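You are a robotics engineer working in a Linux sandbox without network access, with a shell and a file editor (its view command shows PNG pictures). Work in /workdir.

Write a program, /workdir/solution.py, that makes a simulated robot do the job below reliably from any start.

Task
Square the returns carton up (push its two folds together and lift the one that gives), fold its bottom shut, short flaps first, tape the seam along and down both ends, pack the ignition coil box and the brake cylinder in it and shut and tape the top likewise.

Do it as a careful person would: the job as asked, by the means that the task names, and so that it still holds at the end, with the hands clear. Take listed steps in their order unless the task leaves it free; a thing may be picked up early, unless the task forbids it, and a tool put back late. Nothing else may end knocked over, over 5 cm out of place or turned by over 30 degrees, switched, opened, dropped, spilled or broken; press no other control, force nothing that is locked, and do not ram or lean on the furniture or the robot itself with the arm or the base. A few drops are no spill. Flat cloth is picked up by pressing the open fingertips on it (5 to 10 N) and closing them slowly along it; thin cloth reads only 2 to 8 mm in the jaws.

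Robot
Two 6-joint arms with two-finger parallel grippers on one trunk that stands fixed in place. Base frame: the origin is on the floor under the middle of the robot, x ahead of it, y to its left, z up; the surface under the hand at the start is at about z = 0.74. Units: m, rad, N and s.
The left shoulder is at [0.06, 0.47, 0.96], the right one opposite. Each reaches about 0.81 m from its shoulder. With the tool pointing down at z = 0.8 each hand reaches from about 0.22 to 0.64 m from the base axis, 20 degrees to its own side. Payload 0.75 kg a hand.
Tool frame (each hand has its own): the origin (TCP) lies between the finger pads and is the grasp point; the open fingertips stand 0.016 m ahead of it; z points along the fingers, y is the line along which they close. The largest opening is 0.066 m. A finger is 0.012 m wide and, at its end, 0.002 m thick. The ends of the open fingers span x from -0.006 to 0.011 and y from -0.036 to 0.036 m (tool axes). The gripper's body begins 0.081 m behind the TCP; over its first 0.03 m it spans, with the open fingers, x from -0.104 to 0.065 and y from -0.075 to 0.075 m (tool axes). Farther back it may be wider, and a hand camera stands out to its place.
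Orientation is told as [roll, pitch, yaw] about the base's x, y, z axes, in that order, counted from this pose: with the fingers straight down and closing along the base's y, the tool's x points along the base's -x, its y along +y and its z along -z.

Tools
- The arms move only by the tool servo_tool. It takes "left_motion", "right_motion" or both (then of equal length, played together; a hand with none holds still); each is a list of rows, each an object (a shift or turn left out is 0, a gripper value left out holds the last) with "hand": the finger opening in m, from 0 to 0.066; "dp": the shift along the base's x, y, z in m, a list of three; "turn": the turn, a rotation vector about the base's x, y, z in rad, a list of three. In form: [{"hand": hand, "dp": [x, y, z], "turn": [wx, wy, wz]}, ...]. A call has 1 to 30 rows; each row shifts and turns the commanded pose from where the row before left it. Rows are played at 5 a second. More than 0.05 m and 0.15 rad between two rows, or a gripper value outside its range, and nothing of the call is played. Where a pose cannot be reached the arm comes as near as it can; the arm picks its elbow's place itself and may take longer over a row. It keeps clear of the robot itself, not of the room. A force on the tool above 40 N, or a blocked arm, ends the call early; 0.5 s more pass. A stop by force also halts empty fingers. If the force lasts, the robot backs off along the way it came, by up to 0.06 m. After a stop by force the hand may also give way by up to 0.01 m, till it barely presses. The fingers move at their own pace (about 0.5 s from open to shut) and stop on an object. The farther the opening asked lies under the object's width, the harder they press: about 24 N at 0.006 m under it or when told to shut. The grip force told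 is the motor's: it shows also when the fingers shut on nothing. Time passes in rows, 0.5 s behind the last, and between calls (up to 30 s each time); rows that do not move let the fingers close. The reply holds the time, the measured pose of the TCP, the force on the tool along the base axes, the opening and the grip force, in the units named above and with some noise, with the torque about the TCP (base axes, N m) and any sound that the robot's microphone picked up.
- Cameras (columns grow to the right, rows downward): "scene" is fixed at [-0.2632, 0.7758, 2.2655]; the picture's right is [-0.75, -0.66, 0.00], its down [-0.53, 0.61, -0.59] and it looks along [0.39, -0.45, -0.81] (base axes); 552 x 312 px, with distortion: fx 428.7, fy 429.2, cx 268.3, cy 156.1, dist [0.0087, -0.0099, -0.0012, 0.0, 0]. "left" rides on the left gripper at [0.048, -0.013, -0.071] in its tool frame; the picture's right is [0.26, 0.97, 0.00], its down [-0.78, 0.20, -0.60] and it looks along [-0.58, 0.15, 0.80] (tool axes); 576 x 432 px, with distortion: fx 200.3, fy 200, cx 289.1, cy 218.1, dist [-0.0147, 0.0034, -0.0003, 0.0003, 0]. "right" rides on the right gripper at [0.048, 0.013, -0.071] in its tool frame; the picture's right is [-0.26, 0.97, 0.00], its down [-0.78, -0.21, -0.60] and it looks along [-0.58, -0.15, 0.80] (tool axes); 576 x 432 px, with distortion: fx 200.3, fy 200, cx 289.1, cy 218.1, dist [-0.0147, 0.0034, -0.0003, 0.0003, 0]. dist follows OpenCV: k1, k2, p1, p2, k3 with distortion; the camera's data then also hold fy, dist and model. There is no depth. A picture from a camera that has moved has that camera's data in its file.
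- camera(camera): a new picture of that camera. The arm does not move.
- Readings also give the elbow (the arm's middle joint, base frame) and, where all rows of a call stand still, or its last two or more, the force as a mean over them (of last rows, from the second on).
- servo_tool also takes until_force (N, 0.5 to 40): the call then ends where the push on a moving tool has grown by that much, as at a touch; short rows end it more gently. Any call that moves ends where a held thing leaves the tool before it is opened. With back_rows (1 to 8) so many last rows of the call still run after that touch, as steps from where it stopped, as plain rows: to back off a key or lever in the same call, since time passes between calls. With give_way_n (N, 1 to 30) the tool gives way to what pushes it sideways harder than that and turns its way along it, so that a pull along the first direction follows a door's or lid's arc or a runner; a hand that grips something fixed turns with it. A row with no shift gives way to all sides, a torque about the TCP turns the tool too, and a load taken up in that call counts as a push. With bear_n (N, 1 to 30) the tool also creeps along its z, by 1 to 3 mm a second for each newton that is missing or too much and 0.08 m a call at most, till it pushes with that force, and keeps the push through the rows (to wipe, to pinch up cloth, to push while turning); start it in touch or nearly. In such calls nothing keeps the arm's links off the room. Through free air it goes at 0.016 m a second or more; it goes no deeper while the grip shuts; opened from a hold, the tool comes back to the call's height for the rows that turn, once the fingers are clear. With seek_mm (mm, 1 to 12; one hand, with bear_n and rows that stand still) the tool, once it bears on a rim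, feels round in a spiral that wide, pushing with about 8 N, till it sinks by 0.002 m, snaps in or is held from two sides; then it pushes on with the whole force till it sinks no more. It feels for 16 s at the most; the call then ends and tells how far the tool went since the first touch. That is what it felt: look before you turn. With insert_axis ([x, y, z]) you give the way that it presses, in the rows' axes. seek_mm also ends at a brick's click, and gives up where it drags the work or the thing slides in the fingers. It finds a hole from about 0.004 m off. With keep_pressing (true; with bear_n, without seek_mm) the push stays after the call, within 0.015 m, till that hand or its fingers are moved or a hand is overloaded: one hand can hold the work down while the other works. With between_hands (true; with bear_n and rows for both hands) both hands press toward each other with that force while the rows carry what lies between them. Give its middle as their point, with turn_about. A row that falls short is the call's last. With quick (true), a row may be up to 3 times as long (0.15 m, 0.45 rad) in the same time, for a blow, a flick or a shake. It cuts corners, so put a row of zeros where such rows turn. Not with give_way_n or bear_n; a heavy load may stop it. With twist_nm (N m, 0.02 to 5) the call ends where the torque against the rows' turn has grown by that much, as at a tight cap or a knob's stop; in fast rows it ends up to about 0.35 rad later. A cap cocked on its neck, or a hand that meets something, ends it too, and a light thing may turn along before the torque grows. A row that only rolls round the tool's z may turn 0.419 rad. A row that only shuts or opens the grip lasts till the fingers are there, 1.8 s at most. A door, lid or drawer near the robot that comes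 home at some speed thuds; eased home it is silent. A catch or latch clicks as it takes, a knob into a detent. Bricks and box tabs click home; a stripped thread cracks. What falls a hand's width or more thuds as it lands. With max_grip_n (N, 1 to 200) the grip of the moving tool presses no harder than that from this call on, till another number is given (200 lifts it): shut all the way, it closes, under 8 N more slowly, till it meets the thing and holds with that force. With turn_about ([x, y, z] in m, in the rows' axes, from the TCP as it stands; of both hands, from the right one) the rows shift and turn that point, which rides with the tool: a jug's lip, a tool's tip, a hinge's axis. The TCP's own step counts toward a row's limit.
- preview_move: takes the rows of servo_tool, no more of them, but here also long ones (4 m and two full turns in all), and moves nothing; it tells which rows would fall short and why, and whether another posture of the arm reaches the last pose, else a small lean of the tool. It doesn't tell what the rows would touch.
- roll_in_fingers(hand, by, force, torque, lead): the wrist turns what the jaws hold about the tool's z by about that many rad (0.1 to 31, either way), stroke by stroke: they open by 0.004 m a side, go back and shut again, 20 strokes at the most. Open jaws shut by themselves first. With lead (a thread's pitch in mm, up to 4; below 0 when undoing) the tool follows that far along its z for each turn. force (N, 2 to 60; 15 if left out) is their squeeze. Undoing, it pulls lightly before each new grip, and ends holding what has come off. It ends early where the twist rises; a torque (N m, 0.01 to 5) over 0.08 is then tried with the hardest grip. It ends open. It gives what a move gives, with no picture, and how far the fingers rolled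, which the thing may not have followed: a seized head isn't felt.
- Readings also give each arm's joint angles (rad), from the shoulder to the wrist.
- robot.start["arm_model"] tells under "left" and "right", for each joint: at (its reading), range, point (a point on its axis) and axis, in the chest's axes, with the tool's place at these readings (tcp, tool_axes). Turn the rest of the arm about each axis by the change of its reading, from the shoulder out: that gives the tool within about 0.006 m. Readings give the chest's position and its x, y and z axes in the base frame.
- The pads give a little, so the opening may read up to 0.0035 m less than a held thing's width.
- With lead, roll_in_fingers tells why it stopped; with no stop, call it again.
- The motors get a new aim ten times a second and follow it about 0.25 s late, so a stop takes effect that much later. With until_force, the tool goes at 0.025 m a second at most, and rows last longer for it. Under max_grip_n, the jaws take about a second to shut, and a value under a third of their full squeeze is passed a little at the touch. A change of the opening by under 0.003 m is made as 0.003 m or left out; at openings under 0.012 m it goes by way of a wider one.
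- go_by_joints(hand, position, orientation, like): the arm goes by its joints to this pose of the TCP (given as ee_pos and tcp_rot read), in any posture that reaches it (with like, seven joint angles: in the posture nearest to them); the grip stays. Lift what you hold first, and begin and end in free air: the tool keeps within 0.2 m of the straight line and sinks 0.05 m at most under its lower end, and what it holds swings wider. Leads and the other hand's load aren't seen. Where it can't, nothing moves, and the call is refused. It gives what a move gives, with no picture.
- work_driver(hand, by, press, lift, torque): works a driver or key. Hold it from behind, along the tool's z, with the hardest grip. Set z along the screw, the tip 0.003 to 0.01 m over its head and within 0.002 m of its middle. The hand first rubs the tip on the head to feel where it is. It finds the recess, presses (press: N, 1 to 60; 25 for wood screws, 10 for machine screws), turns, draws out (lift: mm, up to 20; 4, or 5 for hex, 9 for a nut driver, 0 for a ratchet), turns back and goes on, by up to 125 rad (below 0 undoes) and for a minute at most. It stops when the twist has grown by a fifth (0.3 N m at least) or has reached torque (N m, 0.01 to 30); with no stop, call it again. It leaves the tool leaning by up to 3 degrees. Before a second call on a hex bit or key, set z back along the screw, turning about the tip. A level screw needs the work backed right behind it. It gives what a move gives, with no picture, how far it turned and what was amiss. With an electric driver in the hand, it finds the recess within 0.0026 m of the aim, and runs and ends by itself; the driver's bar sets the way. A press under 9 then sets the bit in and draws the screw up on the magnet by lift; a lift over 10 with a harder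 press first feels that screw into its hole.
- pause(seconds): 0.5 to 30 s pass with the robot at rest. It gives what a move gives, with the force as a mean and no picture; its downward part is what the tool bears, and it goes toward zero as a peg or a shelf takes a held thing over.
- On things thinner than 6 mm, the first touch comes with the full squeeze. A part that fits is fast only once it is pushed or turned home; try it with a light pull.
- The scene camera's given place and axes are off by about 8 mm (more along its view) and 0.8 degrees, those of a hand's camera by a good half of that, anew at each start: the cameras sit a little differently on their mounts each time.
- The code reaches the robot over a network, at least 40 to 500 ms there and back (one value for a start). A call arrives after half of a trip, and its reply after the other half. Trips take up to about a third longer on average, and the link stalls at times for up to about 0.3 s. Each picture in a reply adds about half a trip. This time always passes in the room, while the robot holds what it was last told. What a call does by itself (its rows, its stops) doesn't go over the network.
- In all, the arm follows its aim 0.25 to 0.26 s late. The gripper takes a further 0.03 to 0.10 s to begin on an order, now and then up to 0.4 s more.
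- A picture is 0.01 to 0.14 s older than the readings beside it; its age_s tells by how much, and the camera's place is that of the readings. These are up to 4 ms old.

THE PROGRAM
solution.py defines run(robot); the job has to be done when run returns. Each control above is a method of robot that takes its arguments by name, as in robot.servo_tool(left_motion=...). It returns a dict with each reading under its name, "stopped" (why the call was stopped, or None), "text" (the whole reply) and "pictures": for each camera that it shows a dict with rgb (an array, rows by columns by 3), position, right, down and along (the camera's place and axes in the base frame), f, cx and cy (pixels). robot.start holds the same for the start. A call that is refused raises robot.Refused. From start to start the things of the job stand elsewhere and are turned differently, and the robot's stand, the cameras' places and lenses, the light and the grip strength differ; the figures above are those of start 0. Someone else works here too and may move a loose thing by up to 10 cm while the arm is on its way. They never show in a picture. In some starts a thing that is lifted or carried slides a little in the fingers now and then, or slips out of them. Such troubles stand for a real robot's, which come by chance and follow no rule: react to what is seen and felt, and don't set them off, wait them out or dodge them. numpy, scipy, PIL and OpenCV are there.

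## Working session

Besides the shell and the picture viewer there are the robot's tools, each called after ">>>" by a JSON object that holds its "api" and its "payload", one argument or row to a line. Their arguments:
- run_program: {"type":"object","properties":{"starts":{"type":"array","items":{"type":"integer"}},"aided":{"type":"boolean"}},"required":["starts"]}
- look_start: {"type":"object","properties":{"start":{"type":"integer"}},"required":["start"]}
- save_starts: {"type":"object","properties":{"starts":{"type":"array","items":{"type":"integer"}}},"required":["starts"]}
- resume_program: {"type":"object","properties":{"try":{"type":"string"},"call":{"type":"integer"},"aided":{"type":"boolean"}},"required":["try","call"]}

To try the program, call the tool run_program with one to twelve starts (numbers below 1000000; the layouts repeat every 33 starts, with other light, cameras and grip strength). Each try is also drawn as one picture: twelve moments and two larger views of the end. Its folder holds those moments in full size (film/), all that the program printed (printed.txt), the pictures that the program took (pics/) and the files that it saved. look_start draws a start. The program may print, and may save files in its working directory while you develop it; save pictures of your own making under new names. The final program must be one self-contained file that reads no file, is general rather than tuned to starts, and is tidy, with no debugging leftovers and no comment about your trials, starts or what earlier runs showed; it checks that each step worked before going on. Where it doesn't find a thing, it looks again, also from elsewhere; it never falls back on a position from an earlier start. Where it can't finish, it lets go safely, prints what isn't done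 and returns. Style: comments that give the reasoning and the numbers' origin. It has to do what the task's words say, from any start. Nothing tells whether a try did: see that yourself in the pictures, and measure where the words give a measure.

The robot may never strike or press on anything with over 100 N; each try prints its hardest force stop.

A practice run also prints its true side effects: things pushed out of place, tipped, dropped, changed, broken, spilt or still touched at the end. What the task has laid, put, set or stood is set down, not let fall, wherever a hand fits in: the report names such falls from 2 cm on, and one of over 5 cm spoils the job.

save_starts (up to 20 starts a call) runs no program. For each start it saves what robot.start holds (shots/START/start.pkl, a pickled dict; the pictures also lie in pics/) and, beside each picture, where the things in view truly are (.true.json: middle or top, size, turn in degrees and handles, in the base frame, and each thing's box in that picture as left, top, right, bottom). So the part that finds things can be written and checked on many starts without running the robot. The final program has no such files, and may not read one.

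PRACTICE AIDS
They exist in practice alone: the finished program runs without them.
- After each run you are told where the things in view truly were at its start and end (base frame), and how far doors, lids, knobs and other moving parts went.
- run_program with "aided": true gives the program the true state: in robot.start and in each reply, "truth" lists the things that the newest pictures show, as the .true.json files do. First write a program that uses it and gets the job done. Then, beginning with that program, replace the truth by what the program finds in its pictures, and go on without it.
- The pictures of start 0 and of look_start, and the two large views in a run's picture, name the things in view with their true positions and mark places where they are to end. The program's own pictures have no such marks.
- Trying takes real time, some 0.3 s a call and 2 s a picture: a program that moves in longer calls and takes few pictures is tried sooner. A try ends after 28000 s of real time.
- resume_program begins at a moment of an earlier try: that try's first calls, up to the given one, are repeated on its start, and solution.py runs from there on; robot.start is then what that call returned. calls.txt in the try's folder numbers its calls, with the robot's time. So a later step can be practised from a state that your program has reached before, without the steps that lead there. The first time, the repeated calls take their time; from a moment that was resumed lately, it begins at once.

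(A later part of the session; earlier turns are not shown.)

View /workdir/view/a.png

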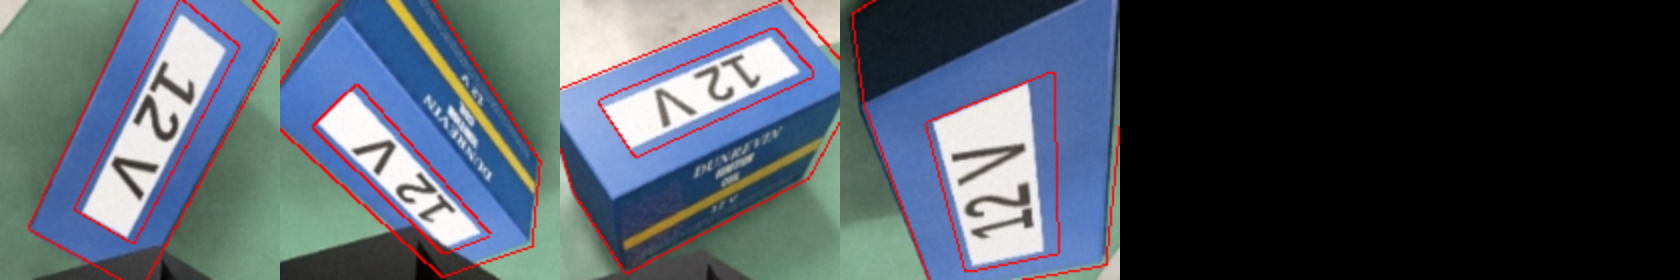

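```bash
cd /workdir; wc -l src/*.py dev/*.py
```

```text
   345 src/p1_arm.py
   277 src/p2_eye.py
   133 src/p3_things.py
   236 src/p4_place.py
   141 src/p5_tube.py
    74 src/p6_flaps.py
    72 src/p7_gun.py
    18 dev/a.py
    19 dev/b.py
    96 dev/bot.py
     9 dev/c.py
    51 dev/col.py
    14 dev/crop.py
    33 dev/dbg.py
    14 dev/dry.py
    32 dev/env.py
   129 dev/eye.py
    20 dev/fake.py
    16 dev/gunlib.py
    81 dev/harness.py
    45 dev/kin.py
    62 dev/lib.py
    12 dev/m1.py
    14 dev/m2.py
    11 dev/m3.py
     9 dev/m4.py
     8 dev/mk.py
    96 dev/mo.py
    13 dev/mont.py
    13 dev/pics.py
    33 dev/sq0.py
    47 dev/t1.py
    22 dev/t10.py
    21 dev/t11.py
    15 dev/t12.py
    17 dev/t13.py
    17 dev/t14.py
    17 dev/t15.py
    29 dev/t16.py
    44 dev/t17.py
    21 dev/t18.py
    20 dev/t19.py
     8 dev/t2.py
     9 dev/t20.py
    38 dev/t21.py
    20 dev/t22.py
    12 dev/t23.py
    23 dev/t24.py
    30 dev/t25.py
    22 dev/t26.py
    14 dev/t27.py
    10 dev/t28.py
     9 dev/t29.py
    24 dev/t3.py
    16 dev/t30.py
    22 dev/t31.py
    23 dev/t32.py
    20 dev/t33.py
    30 dev/t4.py
    22 dev/t5.py
    18 dev/t6.py
    22 dev/t7.py
    23 dev/t8.py
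    23 dev/t9.py
     8 dev/up.py
    21 dev/vis.py
  2863 total
```

```bash
cd /workdir; cat src/p1_arm.py
```

```text
import contextlib
import copy
import itertools
import math
import re

import cv2
import numpy as np
from scipy.ndimage import map_coordinates
from scipy.optimize import minimize
from scipy.spatial.transform import Rotation

# ---------------------------------------------------------------------------------------------- geometry

rad, norm = np.radians, np.linalg.norm


def V(*values):
    return np.array(values, float)


X, Y, Z = np.eye(3)
DOWN = np.diag([-1., 1, -1])  # the tool's axes at roll = pitch = yaw = 0


def unit(v):
    return v / norm(v)


def turn(w):
    return cv2.Rodrigues(np.array(w, float))[0]


def turn_between(A, B):
    return Rotation.from_matrix(B @ A.T).as_rotvec()


def about(axis, degrees):
    return turn(axis * rad(degrees))


def heading(azimuth, elevation):
    """The unit vector with these angles in degrees: azimuth from x toward y, elevation upward."""
    a, e = rad(azimuth), rad(elevation)
    return V(math.cos(a) * math.cos(e), math.sin(a) * math.cos(e), math.sin(e))


def frame(z, x):
    """Axes with this z, and with an x as near to the given one as can be."""
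    z = unit(z)
    x = unit(x - z * (x @ z))
    return np.column_stack([x, np.cross(z, x), z])


def between(a, b, share):
    """A pose is a pair (place, axes)."""
    return a[0] + (b[0] - a[0]) * share, turn(turn_between(a[1], b[1]) * share) @ a[1]


def shifted(pose, shift):
    return pose[0] + shift, pose[1]


def backed(pose, distance):
    return shifted(pose, -distance * pose[1][:, 2])


def chain(a, b):
    return a[0] + a[1] @ b[0], a[1] @ b[1]


def inverse(pose):
    return -pose[1].T @ pose[0], pose[1].T


def steps_needed(a, b, shift, angle):
    return int(max(norm(b[0] - a[0]) / shift, norm(turn_between(a[1], b[1])) / angle)) + 1


def stack(rows):
    return tuple(np.array(column) for column in zip(*rows))


def block(low, high):
    return (V(*low) + high) / 2, np.eye(3), (V(*high) - low) / 2


def corners(box):
    return box[0] + (V(*itertools.product((-1, 1), repeat=3)) * box[2]) @ box[1].T


def box_distance(points, boxes):
    """From each point to each box. Boxes are (middles, axes, half sizes)."""
    middle, axes, half = boxes
    out = abs(np.einsum('nbi,bij->nbj', points[:, None] - middle, axes)) - half
    return norm(np.maximum(out, 0), axis=2) + np.minimum(out.max(2), 0)


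class Trouble(Exception):
    """A step did not work; the text says what is not done."""


# ---------------------------------------------------------------------------------------------- one arm

LEFT, RIGHT = 'left', 'right'
SIDE = {LEFT: 1, RIGHT: -1}
TIP, OPEN = .016, .066
# Link lengths and joint ranges as in robot.start['arm_model']. The third of the seven readings never moves.
UPPER, UPPER_BEND, FORE, HAND = math.hypot(.3, .05955), math.atan2(.05955, .3), .3, .1999
Q_MIN, Q_MAX = V(-3.054, -1.815, .035, -3.054, -1.832, -3.054), V(3.054, 1.221, 3.106, 3.054, 2.199, 3.054)


class Arm:
    """Kinematics. 'Told' poses are what the motors say; true ones include the errors found by calibrate()."""

    # How large the errors may be: joint zeros, shoulder shift and tilt, camera shift and turn on its mount.
    SPREAD = V(.012, .012, .012, .04, .02, .05, *[.004] * 3, *[.005] * 3, *[.005] * 3, *[.007] * 3)

    STIFFNESS = V(140, 280, 280, 110, 130, 50)  # N m a rad, from the forces read at known lags

    def __init__(self, hand):
        self.side = SIDE[hand]
        self.shoulder = V(.06, .47 * self.side, .96)
        self.error = np.zeros(18)

    def links(self, q):
        """The told TCP, tool axes, elbow and wrist."""
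        m = -self.side
        base = turn(Z * m * q[0])
        elbow = self.shoulder + base @ V(math.sin(q[1] + UPPER_BEND), 0, math.cos(q[1] + UPPER_BEND)) * UPPER
        fore = base @ turn(Y * (q[1] + q[2]))
        wrist = elbow + fore[:, 2] * FORE
        R = fore @ turn(Z * m * q[3]) @ turn(Y * q[4]) @ turn(Z * m * q[5])
        return wrist + R[:, 2] * HAND, R, elbow, wrist

    def told(self, q):
        return self.links(q)[:2]

    def true(self, q, error=None):
        e = self.error if error is None else error
        p, R = self.told(q + e[:6])
        tilt = turn(e[9:12])
        return self.shoulder + e[6:9] + tilt @ (p - self.shoulder), tilt @ R

    def camera(self, q, mount, error=None):
        e = self.error if error is None else error
        p, R = self.true(q, e)
        return p + R @ (mount[0] + e[12:15]), R @ turn(e[15:18]) @ mount[1]

    def joints(self, pose):
        """The readings that put the tool truly at this pose, or None. The wrist always stays bent the way it
        starts, as the servo cannot pass through a straight wrist."""
        m, back = -self.side, turn(-self.error[9:12])
        R = back @ pose[1]
        w = back @ (pose[0] - self.shoulder - self.error[6:9]) - R[:, 2] * HAND
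        d = norm(w)
        if not .1 < d < UPPER + FORE - .002:
            return None
        swing, slope = math.atan2(w[1], w[0]), math.atan2(math.hypot(w[0], w[1]), w[2])
        upper = slope - math.acos((UPPER ** 2 + d ** 2 - FORE ** 2) / (2 * UPPER * d))
        fore = slope + math.acos((FORE ** 2 + d ** 2 - UPPER ** 2) / (2 * FORE * d))
        W = (turn(Z * swing) @ turn(Y * fore)).T @ R
        q = V(m * swing, upper - UPPER_BEND, fore - upper + UPPER_BEND, m * math.atan2(W[1, 2], W[0, 2]),
              math.acos(np.clip(W[2, 2], -1, 1)), m * math.atan2(W[2, 1], -W[2, 0])) - self.error[:6]
        return q if (q > Q_MIN + .02).all() and (q < Q_MAX - .02).all() and q[2] > .4 and q[4] > .08 else None

    def give(self, q):
        """How far each joint sags below its command and how far friction lets it trail (rad). Both grow with
        the weight's lever; the factors are a fit of readings against commands in free air."""
        p, _, elbow, wrist = self.links(q)
        outward = heading(np.degrees(-self.side * q[0]), 0)
        e, w, t = ((point - self.shoulder) @ outward for point in (elbow, wrist, p))
        lever = .8 * e + 1.2 * w + .4 * t
        sag = V(0, .0223 * lever, .0168 * (w - e + .4 * (t - e)), 0, .0075 * (t - w), 0)
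        return sag, V(.0028, .003 + .0127 * abs(lever), .0071, .0023, .0033, 0)

    def yielding(self, q, force, point):
        """How far the joints' springs bend when the tool pushes with this force at this point of its own."""
        def place(q):
            p, R = self.told(q)
            return p + R @ point
        return (np.array([place(q + 1e-4 * d) for d in np.eye(6)]) - place(q)) @ force / 1e-4 / self.STIFFNESS

    def balls(self, q, width):
        """Balls (middles, radii) that fill the gripper and the forearm."""
        p, R = self.true(q)
        _, _, elbow, wrist = self.links(q + self.error[:6])
        rows = [(0, s * (width / 2 + y), z, r) for s in (1, -1)
                for y, z, r in ((0, .010, .006), (.003, -.004, .011), (.007, -.024, .018), (.01, -.055, .027))]
        rows += [(0, y, -.096, .022) for y in (-.056, -.02, .02, .056)] + [(0, 0, z, .04) for z in (-.13, -.17, -.21)]
        rows += [(-.045, 0, -.122, .034), (-.075, 0, -.122, .034), (.048, -.013 * self.side, -.09, .022)]
        rows = np.array(rows)
        fore = np.linspace(wrist, elbow, 7)[1:]
        return np.vstack([p + rows[:, :3] @ R.T, fore]), np.r_[rows[:, 3], [.045] * 6]


# ---------------------------------------------------------------------------------------------- both arms

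class Hands:
    """Moves the tools along true poses. The servo takes steps from its last command, so that command is kept
    here (sent), beside the pose that is wanted (aim). The joints are springs: the lag of the tool behind its
    aim tells how hard it presses, about 1.2 N a mm downward and 0.6 N a mm sideways."""

    def __init__(self, robot):
        self.robot, self.reply = robot, robot.start
        self.arm = {h: Arm(h) for h in SIDE}
        self.q, self.lead, self.sent, self.aim, self.push, self.heard = {}, {}, {}, {}, {}, ''
        self.holding = set()  # the hands that are meant to have something between their fingers
        self.nose = {h: Z * TIP for h in SIDE}  # the point that pushes, in the tool's axes
        self.burden = {h: (0 * Z, 0 * Z) for h in SIDE}  # the force that bears a held thing, and its middle
        for h in SIDE:
            self.take_over(h)

    def joints(self, h):
        return np.delete(self.reply[h + '_joint angles'], 2)

    def pose(self, h):
        return self.arm[h].true(self.joints(h))

    def width(self, h):
        return self.reply[h + '_width']

    def lag(self, h):
        return self.pose(h)[0] - self.aim[h][0]

    def take_over(self, h, stopped=False):
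        """Goes on from where the arm is. A stop sets the command there too; else it lies above by the sag."""
        arm, q = self.arm[h], self.joints(h)
        self.q[h], self.aim[h], self.lead[h], self.push[h] = q, self.pose(h), np.zeros(6), np.zeros(3)
        self.sent[h] = arm.told(q if stopped else q - arm.give(q)[0])

    def call(self, tool, **arguments):
        reply = getattr(self.robot, tool)(**arguments)
        if tool != 'camera':  # a picture comes without readings
            self.reply, self.heard = reply, self.heard + reply['text']
        return reply

    def commands(self, h, path, push):
        """For each pose the command that gets the tool there against sag and friction, while its push goes
        evenly over into the given one."""
        arm, q, lead, out = self.arm[h], self.q[h], self.lead[h], []
        for pose, force in zip(path, np.linspace(self.push[h], push, len(path) + 1)[1:]):
            new = arm.joints(pose)
            if new is None or abs(new - q).max() > 1.2:
                raise Trouble(f'the {h} hand cannot reach {np.round(pose[0], 2)}')
            sag, friction = arm.give(new)
            q, lead = new, np.clip(lead + 6 * (new - q), -friction, friction)
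            bend = sum(arm.yielding(q, *load) for load in ((force, self.nose[h]), self.burden[h]) if load[0].any())
            out.append((arm.told(q + lead - sag + bend), q, lead, pose, force))
        return out

    def send(self, commands, grip, options):
        """Sends the commands as rows within the servo's limits. The servo also stops where it thinks that a held
        thing has left the fingers; if they only brushed something, both hands take up their commands again."""
        rows, before = [dict(self.sent)], dict(self.sent)
        for i in range(len(next(iter(commands.values())))):
            last = rows[-1]
            n = max(steps_needed(last[h], commands[h][i], .048, .145) for h in commands)
            rows += [{h: between(last[h], commands[h][i], (k + 1) / n) for h in commands} for k in range(n)]
        for first in range(1, len(rows), 30):
            motions = {h + '_motion': [] for h in commands}
            for row, h in itertools.product(rows[first:first + 30], commands):
                motions[h + '_motion'].append({'dp': (row[h][0] - self.sent[h][0]).tolist(),
                                               'turn': turn_between(self.sent[h][1], row[h][1]).tolist()})
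                self.sent[h] = row[h]
            for h in grip if first == 1 else ():
                motions[h + '_motion'][0]['hand'] = float(grip[h])
            reply = self.call('servo_tool', **motions, **options)
            if reply['stopped'] or 'as far as the arm can' in reply['text']:
                kept = dict(self.aim), dict(self.push)
                for h in SIDE if reply['stopped'] else commands:
                    self.take_over(h, bool(reply['stopped']))
                left = re.search(r'row (\d+) \((\w+) hand\): the held thing left', reply['stopped'] or '')
                if not left or left[2] in self.holding:
                    raise Trouble(f"a move was cut short ({reply['stopped'] or 'out of reach'})")
                self.aim, self.push = kept
                rest = rows[min(first + int(left[1]) - 1, len(rows) - 1):]
                return self.send({h: [row.get(h, before[h]) for row in rest] for h in SIDE}, {}, options)

    def play(self, paths, grip=None, push=None, free=False, **options):
        """Plays the hands' paths in step. free says that they end touching nothing, so that what lag is left
        can be taken out of the next command."""
        count = max(map(len, paths.values()))
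        push = {h: np.zeros(3) if free else self.push[h] for h in paths} | (push or {})
        plans = {h: self.commands(h, path + path[-1:] * (count - len(path)), push[h]) for h, path in paths.items()}
        self.send({h: [entry[0] for entry in plan] for h, plan in plans.items()}, grip or {}, options)
        for h, plan in plans.items():
            _, self.q[h], self.lead[h], self.aim[h], self.push[h] = plan[-1]
        for h in paths if free else ():
            off = turn_between(self.aim[h][1], self.pose(h)[1])
            self.sent[h] = self.sent[h][0] + .7 * self.lag(h), turn(.7 * off) @ self.sent[h][1]

    def through(self, ways, step=.03, **options):
        """Straight lines through each hand's poses, at most step a row."""
        paths = {h: [self.aim[h]] for h in ways}
        for i in range(max(map(len, ways.values()))):
            ends = {h: (paths[h][-1], way[min(i, len(way) - 1)]) for h, way in ways.items()}
            n = max(steps_needed(a, b, step, min(.12, 8 * step)) for a, b in ends.values())
            for h, (a, b) in ends.items():
                paths[h] += [between(a, b, (k + 1) / n) for k in range(n)]
        self.play({h: path[1:] for h, path in paths.items()}, **options)

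    def to(self, poses, step=.03, **options):
        self.through({h: [pose] for h, pose in poses.items()}, step, **options)

    def by(self, shifts, step=.03, **options):
        self.to({h: shifted(self.aim[h], shift) for h, shift in shifts.items()}, step, **options)

    def hold(self, hands, rows=2, **options):
        self.play({h: [self.aim[h]] * rows for h in hands}, **options)

    def grip(self, widths, rows=3, **options):
        self.hold(widths, rows, grip=widths, **options)

    def press(self, push, rows=4):
        self.hold(push, rows, push=push)

    def touch(self, hands, direction=-Z, reach=.015):
        """Goes on in short steps till each tool stays behind, and makes that place its aim."""
        free = {h: self.lag(h) @ direction for h in hands}
        for _ in range(round(reach / .0025)):
            self.by({h: .0025 * direction for h in free})
            for h in [h for h in free if self.lag(h) @ direction < free[h] - .003]:
                self.aim[h] = shifted(self.aim[h], direction * (self.lag(h) @ direction))
                self.q[h] = self.arm[h].joints(self.aim[h])
                del free[h]
            if not free:
                return
        raise Trouble('a hand met nothing where it should have touched')

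    def settle(self, hands, within=.001):
        """Takes out what lag friction has left in free air."""
        for _ in range(4):
            if max(norm(self.lag(h)) for h in hands) > within:
                self.hold(hands, 1, free=True)

    def sweep(self, h, start, end):
        """Joint angles evenly from start to end, close enough for one row each."""
        n = 1 + int(abs(end - start).max() / .13)
        while True:
            qs = np.linspace(start, end, n + 1)
            poses = [self.arm[h].told(q) for q in qs]
            if all(steps_needed(a, b, .04, .135) == 1 for a, b in zip(poses, poses[1:])):
                return list(qs[1:])
            n += 1 + n // 5
```

```bash
cd /workdir; cat src/p2_eye.py
```

```text
# ---------------------------------------------------------------------------------------------- pictures

TABLE = .74


def colour_cast(hues):
    """How far the table's hue, the commonest one near green, lies from that in neutral light."""
    neutral = found = V(-.3, .18)
    for radius in (.2, .15, .12, .12):
        near = hues[norm(hues - found, axis=1) < radius]
        found = np.median(near, 0) if len(near) else found
    return found - neutral


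class View:
    """A picture with its lens. Its pose is the camera's place and its axes right, down, along."""

    def __init__(self, picture, cast=None):
        self.rgb = picture['rgb']
        self.size = V(*self.rgb.shape[1::-1])
        self.pose = V(*picture['position']), np.column_stack([picture[k] for k in ('right', 'down', 'along')])
        self.focus, self.centre = V(picture['f'], picture.get('fy', picture['f'])), V(picture['cx'], picture['cy'])
        self.distortion = V(*picture.get('dist', [0] * 5))
        self.hidden = []  # boxes that stand in the way
        # Ratios of the colours do not change with the brightness. Without the camera's cast, log(red / green) and
        # log(green / blue) are -0.3 and 0.18 on the table, 0.2 and 0.36 on cardboard and 0.5 and 1.1 on tape.
        r, g, b = np.log(cv2.GaussianBlur(self.rgb.astype(np.float32), (0, 0), .8) + 4).transpose(2, 0, 1)
        hues, self.light = np.stack([r - g, g - b], -1), (r + g + b) / 3
        self.cast = colour_cast(hues[self.light > 3.5]) if cast is None else cast
        self.red, self.yellow = np.float32(hues - self.cast).transpose(2, 0, 1)
        self.card = np.clip((self.red + .3) / .5, 0, 1) * np.clip((self.red + self.yellow + .05) / .5, 0, 1)

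    def pixels(self, points, pose=None):
        p, R = pose or self.pose
        d = (points - p) @ R
        x, y = (d[..., i] / np.maximum(d[..., 2], 1e-3) for i in (0, 1))
        k1, k2, p1, p2, k3 = self.distortion
        r = np.minimum(x * x + y * y, 5)
        gain = 1 + r * (k1 + r * (k2 + r * k3))
        bent = [x * gain + 2 * p1 * x * y + p2 * r, y * gain + 2 * p2 * x * y + p1 * r]
        return np.stack(bent, -1) * self.focus + self.centre

    def rays(self, uv, pose=None):
        flat = cv2.undistortPoints(((uv - self.centre) / self.focus).reshape(-1, 1, 2), np.eye(3), self.distortion)
        d = np.c_[flat[:, 0], np.ones(len(uv))] @ (pose or self.pose)[1].T
        return d / norm(d, axis=1, keepdims=True)

    def shows(self, uv, margin=5):
        return ((uv > margin) & (uv < self.size - 1 - margin)).all(-1)

    def paint(self, solids, shrink):
        """A picture, shrunk by that much, of convex solids (points, number), with the nearer ones on top."""
        picture, (eye, R) = np.zeros((self.size[::-1] // shrink).astype(int), np.uint8), self.pose
        for points, number in sorted(solids, key=lambda solid: -norm(solid[0].mean(0) - eye)):
            if ((points - eye) @ R[:, 2]).max() > .01:
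                uv = np.clip((self.pixels(points) + .5) / shrink - .5, -2000, 2000)
                cv2.fillConvexPoly(picture, cv2.convexHull(np.int32(uv * 8)), number, shift=3)
        return picture

    def gains(self, colour, shrink, others=()):
        """From 1 where the picture has this colour to -1 where not; 0 where something may stand in the way."""
        image = cv2.resize(np.clip(colour(self), -1, 1), np.int32(self.size // shrink), interpolation=cv2.INTER_AREA)
        return image * (self.paint([(corners(box), 1) for box in [*self.hidden, *others]], shrink) == 0)


class Match:
    """Scores solids (points, colour) by the pixels of their colours that they cover in the views. The colour
    'around' is that of a margin of 4 pixels round them all."""

    def __init__(self, views, colours, shrink, around=None, others=()):
        self.views, self.shrink, self.numbers = views, shrink, {c: i + 2 for i, c in enumerate(colours)}
        self.gains = [[view.gains(colour, shrink, others) for colour in colours] for view in views]
        self.margins = [around and view.gains(around, shrink, others) for view in views]

    def covered(self, solids):
        solids, out = [(points, self.numbers.get(colour, 1)) for points, colour in solids], []
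        for view, gains, margin in zip(self.views, self.gains, self.margins):
            picture = view.paint(solids, self.shrink)
            out += [gain[picture == i + 2] for i, gain in enumerate(gains)]
            if margin is not None:
                out.append(margin[(picture == 0) & (cv2.dilate(picture, None, iterations=4 // self.shrink) > 0)])
        return np.concatenate(out)

    def best(self, solids, x, steps, span=0):
        """The x for which solids(x) score most, and that score: first on a grid within span, then by simplex."""
        def loss(k):
            return -self.covered(solids(x + steps * k)).sum()

        k = V(*min(itertools.product(*(np.arange(-n, n + 1) for n in np.floor(span / steps + 1e-6))), key=loss))
        for size in (.5, -.25):
            simplex = k + size * np.eye(len(x) + 1, len(x))
            k = minimize(loss, k, method='Nelder-Mead', options=dict(initial_simplex=simplex, xatol=.03, fatol=1e9)).x
        return x + steps * k, -loss(k)


def sample(image, uv):
    return map_coordinates(image, [uv[..., 1], uv[..., 0]], order=1, mode='nearest')


def cast(origin, rays, boxes):
    """How far each ray goes till it meets one of the boxes, and that face's outward normal."""
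    middle, axes, half = boxes
    start, d = np.einsum('bi,bij->bj', origin - middle, axes), np.einsum('ni,bij->nbj', rays, axes) + 1e-9
    enter = -start / d - half / abs(d)
    t = enter.max(2)
    t = np.where((t < (-start / d + half / abs(d)).min(2)) & (t > 0), t, np.inf)
    i, box = np.arange(len(rays)), t.argmin(1)
    axis = enter[i, box].argmax(1)
    return t[i, box], -axes[box, :, axis] * np.sign(d[i, box, axis])[:, None]


def edge_points(halves):
    """Points every 11 mm along the boxes' long edges: the box, the place in shares of its half sizes, the axis."""
    return stack([(box, np.roll([t, a, b], axis), axis) for box, half in enumerate(halves)
                  for axis in np.flatnonzero(half > .011)
                  for t in np.linspace(-1, 1, 2 * int(half[axis] / .0055) + 1)[1::2]
                  for a in (1, -1) for b in (1, -1)])


def located(boxes, points, chosen):
    box, share = points[0][chosen], points[1][chosen]
    return boxes[0][box] + np.einsum('nij,nj->ni', boxes[1][box], share * boxes[2][box])


def outline(view, pose, boxes, points):
    """The edge points that should show, their outward normals in the picture, and whether the room is behind
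    them (else it is a board that faces another way)."""
    (box, share, axis), eye = points, pose[0]
    i = np.arange(len(box))
    P, R = located(boxes, points, i), boxes[1][box]
    one, other = (R[i, :, (axis + k) % 3] * share[i, (axis + k) % 3, None] for k in (1, 2))
    uv = view.pixels(P, pose)
    rim = ((eye - P) * one).sum(1) * ((eye - P) * other).sum(1) < 0
    k = np.flatnonzero(rim & view.shows(uv) & ((P - eye) @ pose[1][:, 2] > .03))
    if not len(k):
        return k, np.zeros((0, 2)), np.zeros(0, bool)
    P, uv = P[k], uv[k]
    normal = (view.pixels(P + 1e-3 * R[k, :, axis[k]], pose) - uv)[:, ::-1] * V(1, -1)
    normal *= np.sign(((view.pixels(P + 1e-4 * (one + other)[k], pose) - uv) * normal).sum(1))[:, None]
    normal /= norm(normal, axis=1, keepdims=True) + 1e-12
    depth = norm(P - eye, axis=1)
    within, beside, beyond = (cast(eye, view.rays(uv + step * normal, pose), boxes) for step in (-4, 1, 4))
    free = np.isinf(beside[0]) & np.isinf(beyond[0])
    crease = np.isfinite(within[0] + beside[0] + beyond[0]) & ((within[1] * beyond[1]).sum(1) < .8)
    keep = (free | crease) & (cast(eye, (P - eye) / depth[:, None], boxes)[0] > depth - .0015)
    for step in (-5, 5) if view.hidden else ():
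        keep &= cast(eye, view.rays(uv + step * normal, pose), stack(view.hidden))[0] > depth + .03
    return k[keep], normal[keep], free[keep]


def find_edges(view, uv, normal, free, reach):
    """How far out along each normal the edge really lies, and how well it shows (0: not at all). Against the
    room the cardboard's colour ends there; against another board the brightness changes."""
    steps = np.arange(-reach - 3., reach + 4)
    line, aside = uv[:, None] + steps[:, None] * normal[:, None], V(-1, 1) * normal[:, None, ::-1]
    card, light = (sum(sample(image, line + k * aside) for k in (-2, 0, 2)) / 3 for image in (view.card, view.light))
    fall = (card[:, :-6] + card[:, 1:-5] + 2 * card[:, 2:-4] - 2 * card[:, 4:-2] - card[:, 5:-1] - card[:, 6:]) / 4
    change = 4 * abs(light[:, 2:-4] - light[:, 4:-2]) * (np.minimum(card[:, :-6], card[:, 6:]) > .5)
    score, steps = np.where(free[:, None], fall, np.minimum(change, .5 + .1 * change)), steps[3:-3]
    i, j = np.arange(len(uv)), np.clip((score * (1 - .3 * (steps / reach) ** 2)).argmax(1), 1, len(steps) - 2)
    before, peak, after = score[i, j - 1], score[i, j], score[i, j + 1]
    found = (peak >= np.maximum(before, after)) & (peak > .18)
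    fine = found * .5 * (before - after) / np.minimum(before - 2 * peak + after, -1e-6)
    return steps[j] + fine, found * np.minimum(2 * peak, 1) * np.where(free, 1, .5)


def track(views, scene, guess, spread, reaches):
    """Fits scene(x) -> (boxes, the views' poses) to the edges in the views, looking for them within fewer pixels
    each round. The guess counts as right to within spread. Gives x, its uncertainty, and for each view whether
    each point of the outline against the room was found within 1.5 pixels."""
    x, points = guess.copy(), edge_points(scene(guess)[0][2])

    def misses(x):
        boxes, poses = scene(x)
        return [((view.pixels(located(boxes, points, k), pose) - uv) * normal).sum(1)
                for view, pose, (k, normal, uv, _, _) in zip(views, poses, edges)]

    for reach in reaches:
        (boxes, poses), edges = scene(x), []
        for view, pose in zip(views, poses):
            k, normal, free = outline(view, pose, boxes, points)
            uv = view.pixels(located(boxes, points, k), pose)
            offset, weight = find_edges(view, uv, normal, free, reach)
            edges.append((k, normal, uv + offset[:, None] * normal, weight * (free | (reach <= 6)), free))
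        weight, miss, step = np.concatenate([e[3] for e in edges]), np.concatenate(misses(x)), 0 * x
        J = np.column_stack([(np.concatenate(misses(x + 1e-3 * d)) - miss) / 1e-3 for d in np.diag(spread)])
        for scale in np.geomspace(reach / 2, max(.7, reach / 8), 5):  # Geman-McClure: far misses count little
            w = weight / (1 + ((miss + J @ step) / scale) ** 2) ** 2 / (2 + scale ** 2)
            information = J.T @ (w[:, None] * J) + np.eye(len(x))
            step = -np.linalg.solve(information, J.T @ (w * miss) + (x - guess) / spread)
        x = x + step * spread
    hits = [((abs(miss) < 1.5) & (e[3] > 0))[e[4]] for miss, e in zip(misses(x), edges)]
    TRACE(views, scene(x), points, edges, misses(x))
    return x, np.sqrt(np.diag(np.linalg.inv(information))) * spread, hits


# ---------------------------------------------------------------------------------------------- the carton

# Inside length and width, thickness of the board, length of a flap, half the height of a wall; and how far
# the hinges of the long and the short flaps lie from the middle.
LONG, SHORT, BOARD, FLAP, HALF = .24, .17, .004, .085, .0505
HINGE = (.051, .047)
FAR, R_END, NEAR, L_END = range(4)  # the walls of the standing carton; lying, the first is on the table


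def cardboard(view):
    return 4 * view.card - 2.4


class Carton:
    """Four walls on a parallelogram, and a flap on both ends of each. The state is x, y, z of the middle, yaw,
    the angle at the folds (90 when square) and the angles of the flaps at the lower or near end and at the upper
    or far end (0 in line with the wall, 90 shut), in m and degrees."""

    def __init__(self, x, y, yaw, standing=False, fold=2., lower=0, upper=0):
        self.standing = standing
        self.state = V(x, y, TABLE + HINGE[0] + FLAP * math.cos(rad(np.max(lower))), yaw, fold, *[0] * 8)
        self.state[5:9], self.state[9:] = lower, upper
        if np.min(lower) > 80:
            self.state[2] = TABLE + HINGE[0] + BOARD / 2

    def pose(self, state=None):
        """The middle, and axes that are the base's turned by the yaw."""
        x, y, z, yaw, fold = (self.state if state is None else state)[:5]
        return V(x, y, z if self.standing else TABLE + BOARD + SHORT / 2 * math.sin(rad(fold))), about(Z, yaw)

    def boards(self, state=None):
        state = self.state if state is None else state
        fold, flaps = rad(state[4]), rad(state[5:]).reshape(2, 4)
        rise = SHORT / 2 * V(0, -math.cos(fold), math.sin(fold))
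        corners, out = [Y * LONG / 2 - rise, -Y * LONG / 2 - rise, -Y * LONG / 2 + rise, Y * LONG / 2 + rise], []
        for i in range(4):
            a, b = corners[i], corners[(i + 1) % 4]
            half, along = norm(b - a) / 2, unit(b - a)
            normal = V(0, -along[2], along[1])
            middle = (a + b + normal * BOARD) / 2
            out.append((middle, (X, along, normal), (HALF, half, BOARD / 2)))
            for end, angle in zip((-X, X), flaps[:, i]):
                u, n = end * math.cos(angle) - normal * math.sin(angle), end * math.sin(angle) + normal * math.cos(angle)
                out.append((middle + end * HINGE[i % 2] + u * FLAP / 2, (u, along, n),
                            (FLAP / 2, half - (.001, .003)[i % 2], BOARD / 2)))
        (middle, axes, half), (p, R) = stack(out), self.pose(state)
        R = R @ about(Y, -90) if self.standing else R
        return p + middle @ R.T, R @ axes.transpose(0, 2, 1), half

    def but(self, fold=None, short=None, long=None):
        """A copy with another angle at the folds or at the upper short or long flaps."""
        other = copy.deepcopy(self)
        for places, angle in (([4], fold), ([9 + R_END, 9 + L_END], short), ([9 + FAR, 9 + NEAR], long)):
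            if angle is not None:
                other.state[places] = angle
        return other

    def search(self, match, span):
        """Moves the model, within span (m, m, degrees), to where it covers most cardboard and least else."""
        boards, p = [corners(box) for box in zip(*self.boards())], self.pose()[0]

        def solids(d):
            return [(p + V(d[0], d[1], 0) + (points - p) @ about(Z, d[2]).T, cardboard) for points in boards]

        shift, score = match.best(solids, np.zeros(3), V(.05, .05, 20), V(*span))
        self.state[[0, 1, 3]] += shift
        return score

    def fit(self, views, spread, slack=(.0015, .003), reaches=(14, 10, 6, 4, 3, 3)):
        """Fits the state to the views' edges; each camera may be off by slack (m, rad). Gives the share of the
        outline that was found, and the number of points found."""
        def scene(x):
            errors = x[13:].reshape(-1, 6)
            return self.boards(x[:13]), [(v.pose[0] + e[:3], turn(e[3:]) @ v.pose[1]) for v, e in zip(views, errors)]

        x, doubt, hits = track(views, scene, np.r_[self.state, np.zeros(6 * len(views))],
                               np.r_[np.maximum(spread, 1e-6), np.tile(np.repeat(slack, 3), len(views))], reaches)
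        self.state, self.doubt, hits = x[:13], doubt[:13], np.concatenate(hits)
        return hits.sum() / max(len(hits), 1), hits.sum()
```

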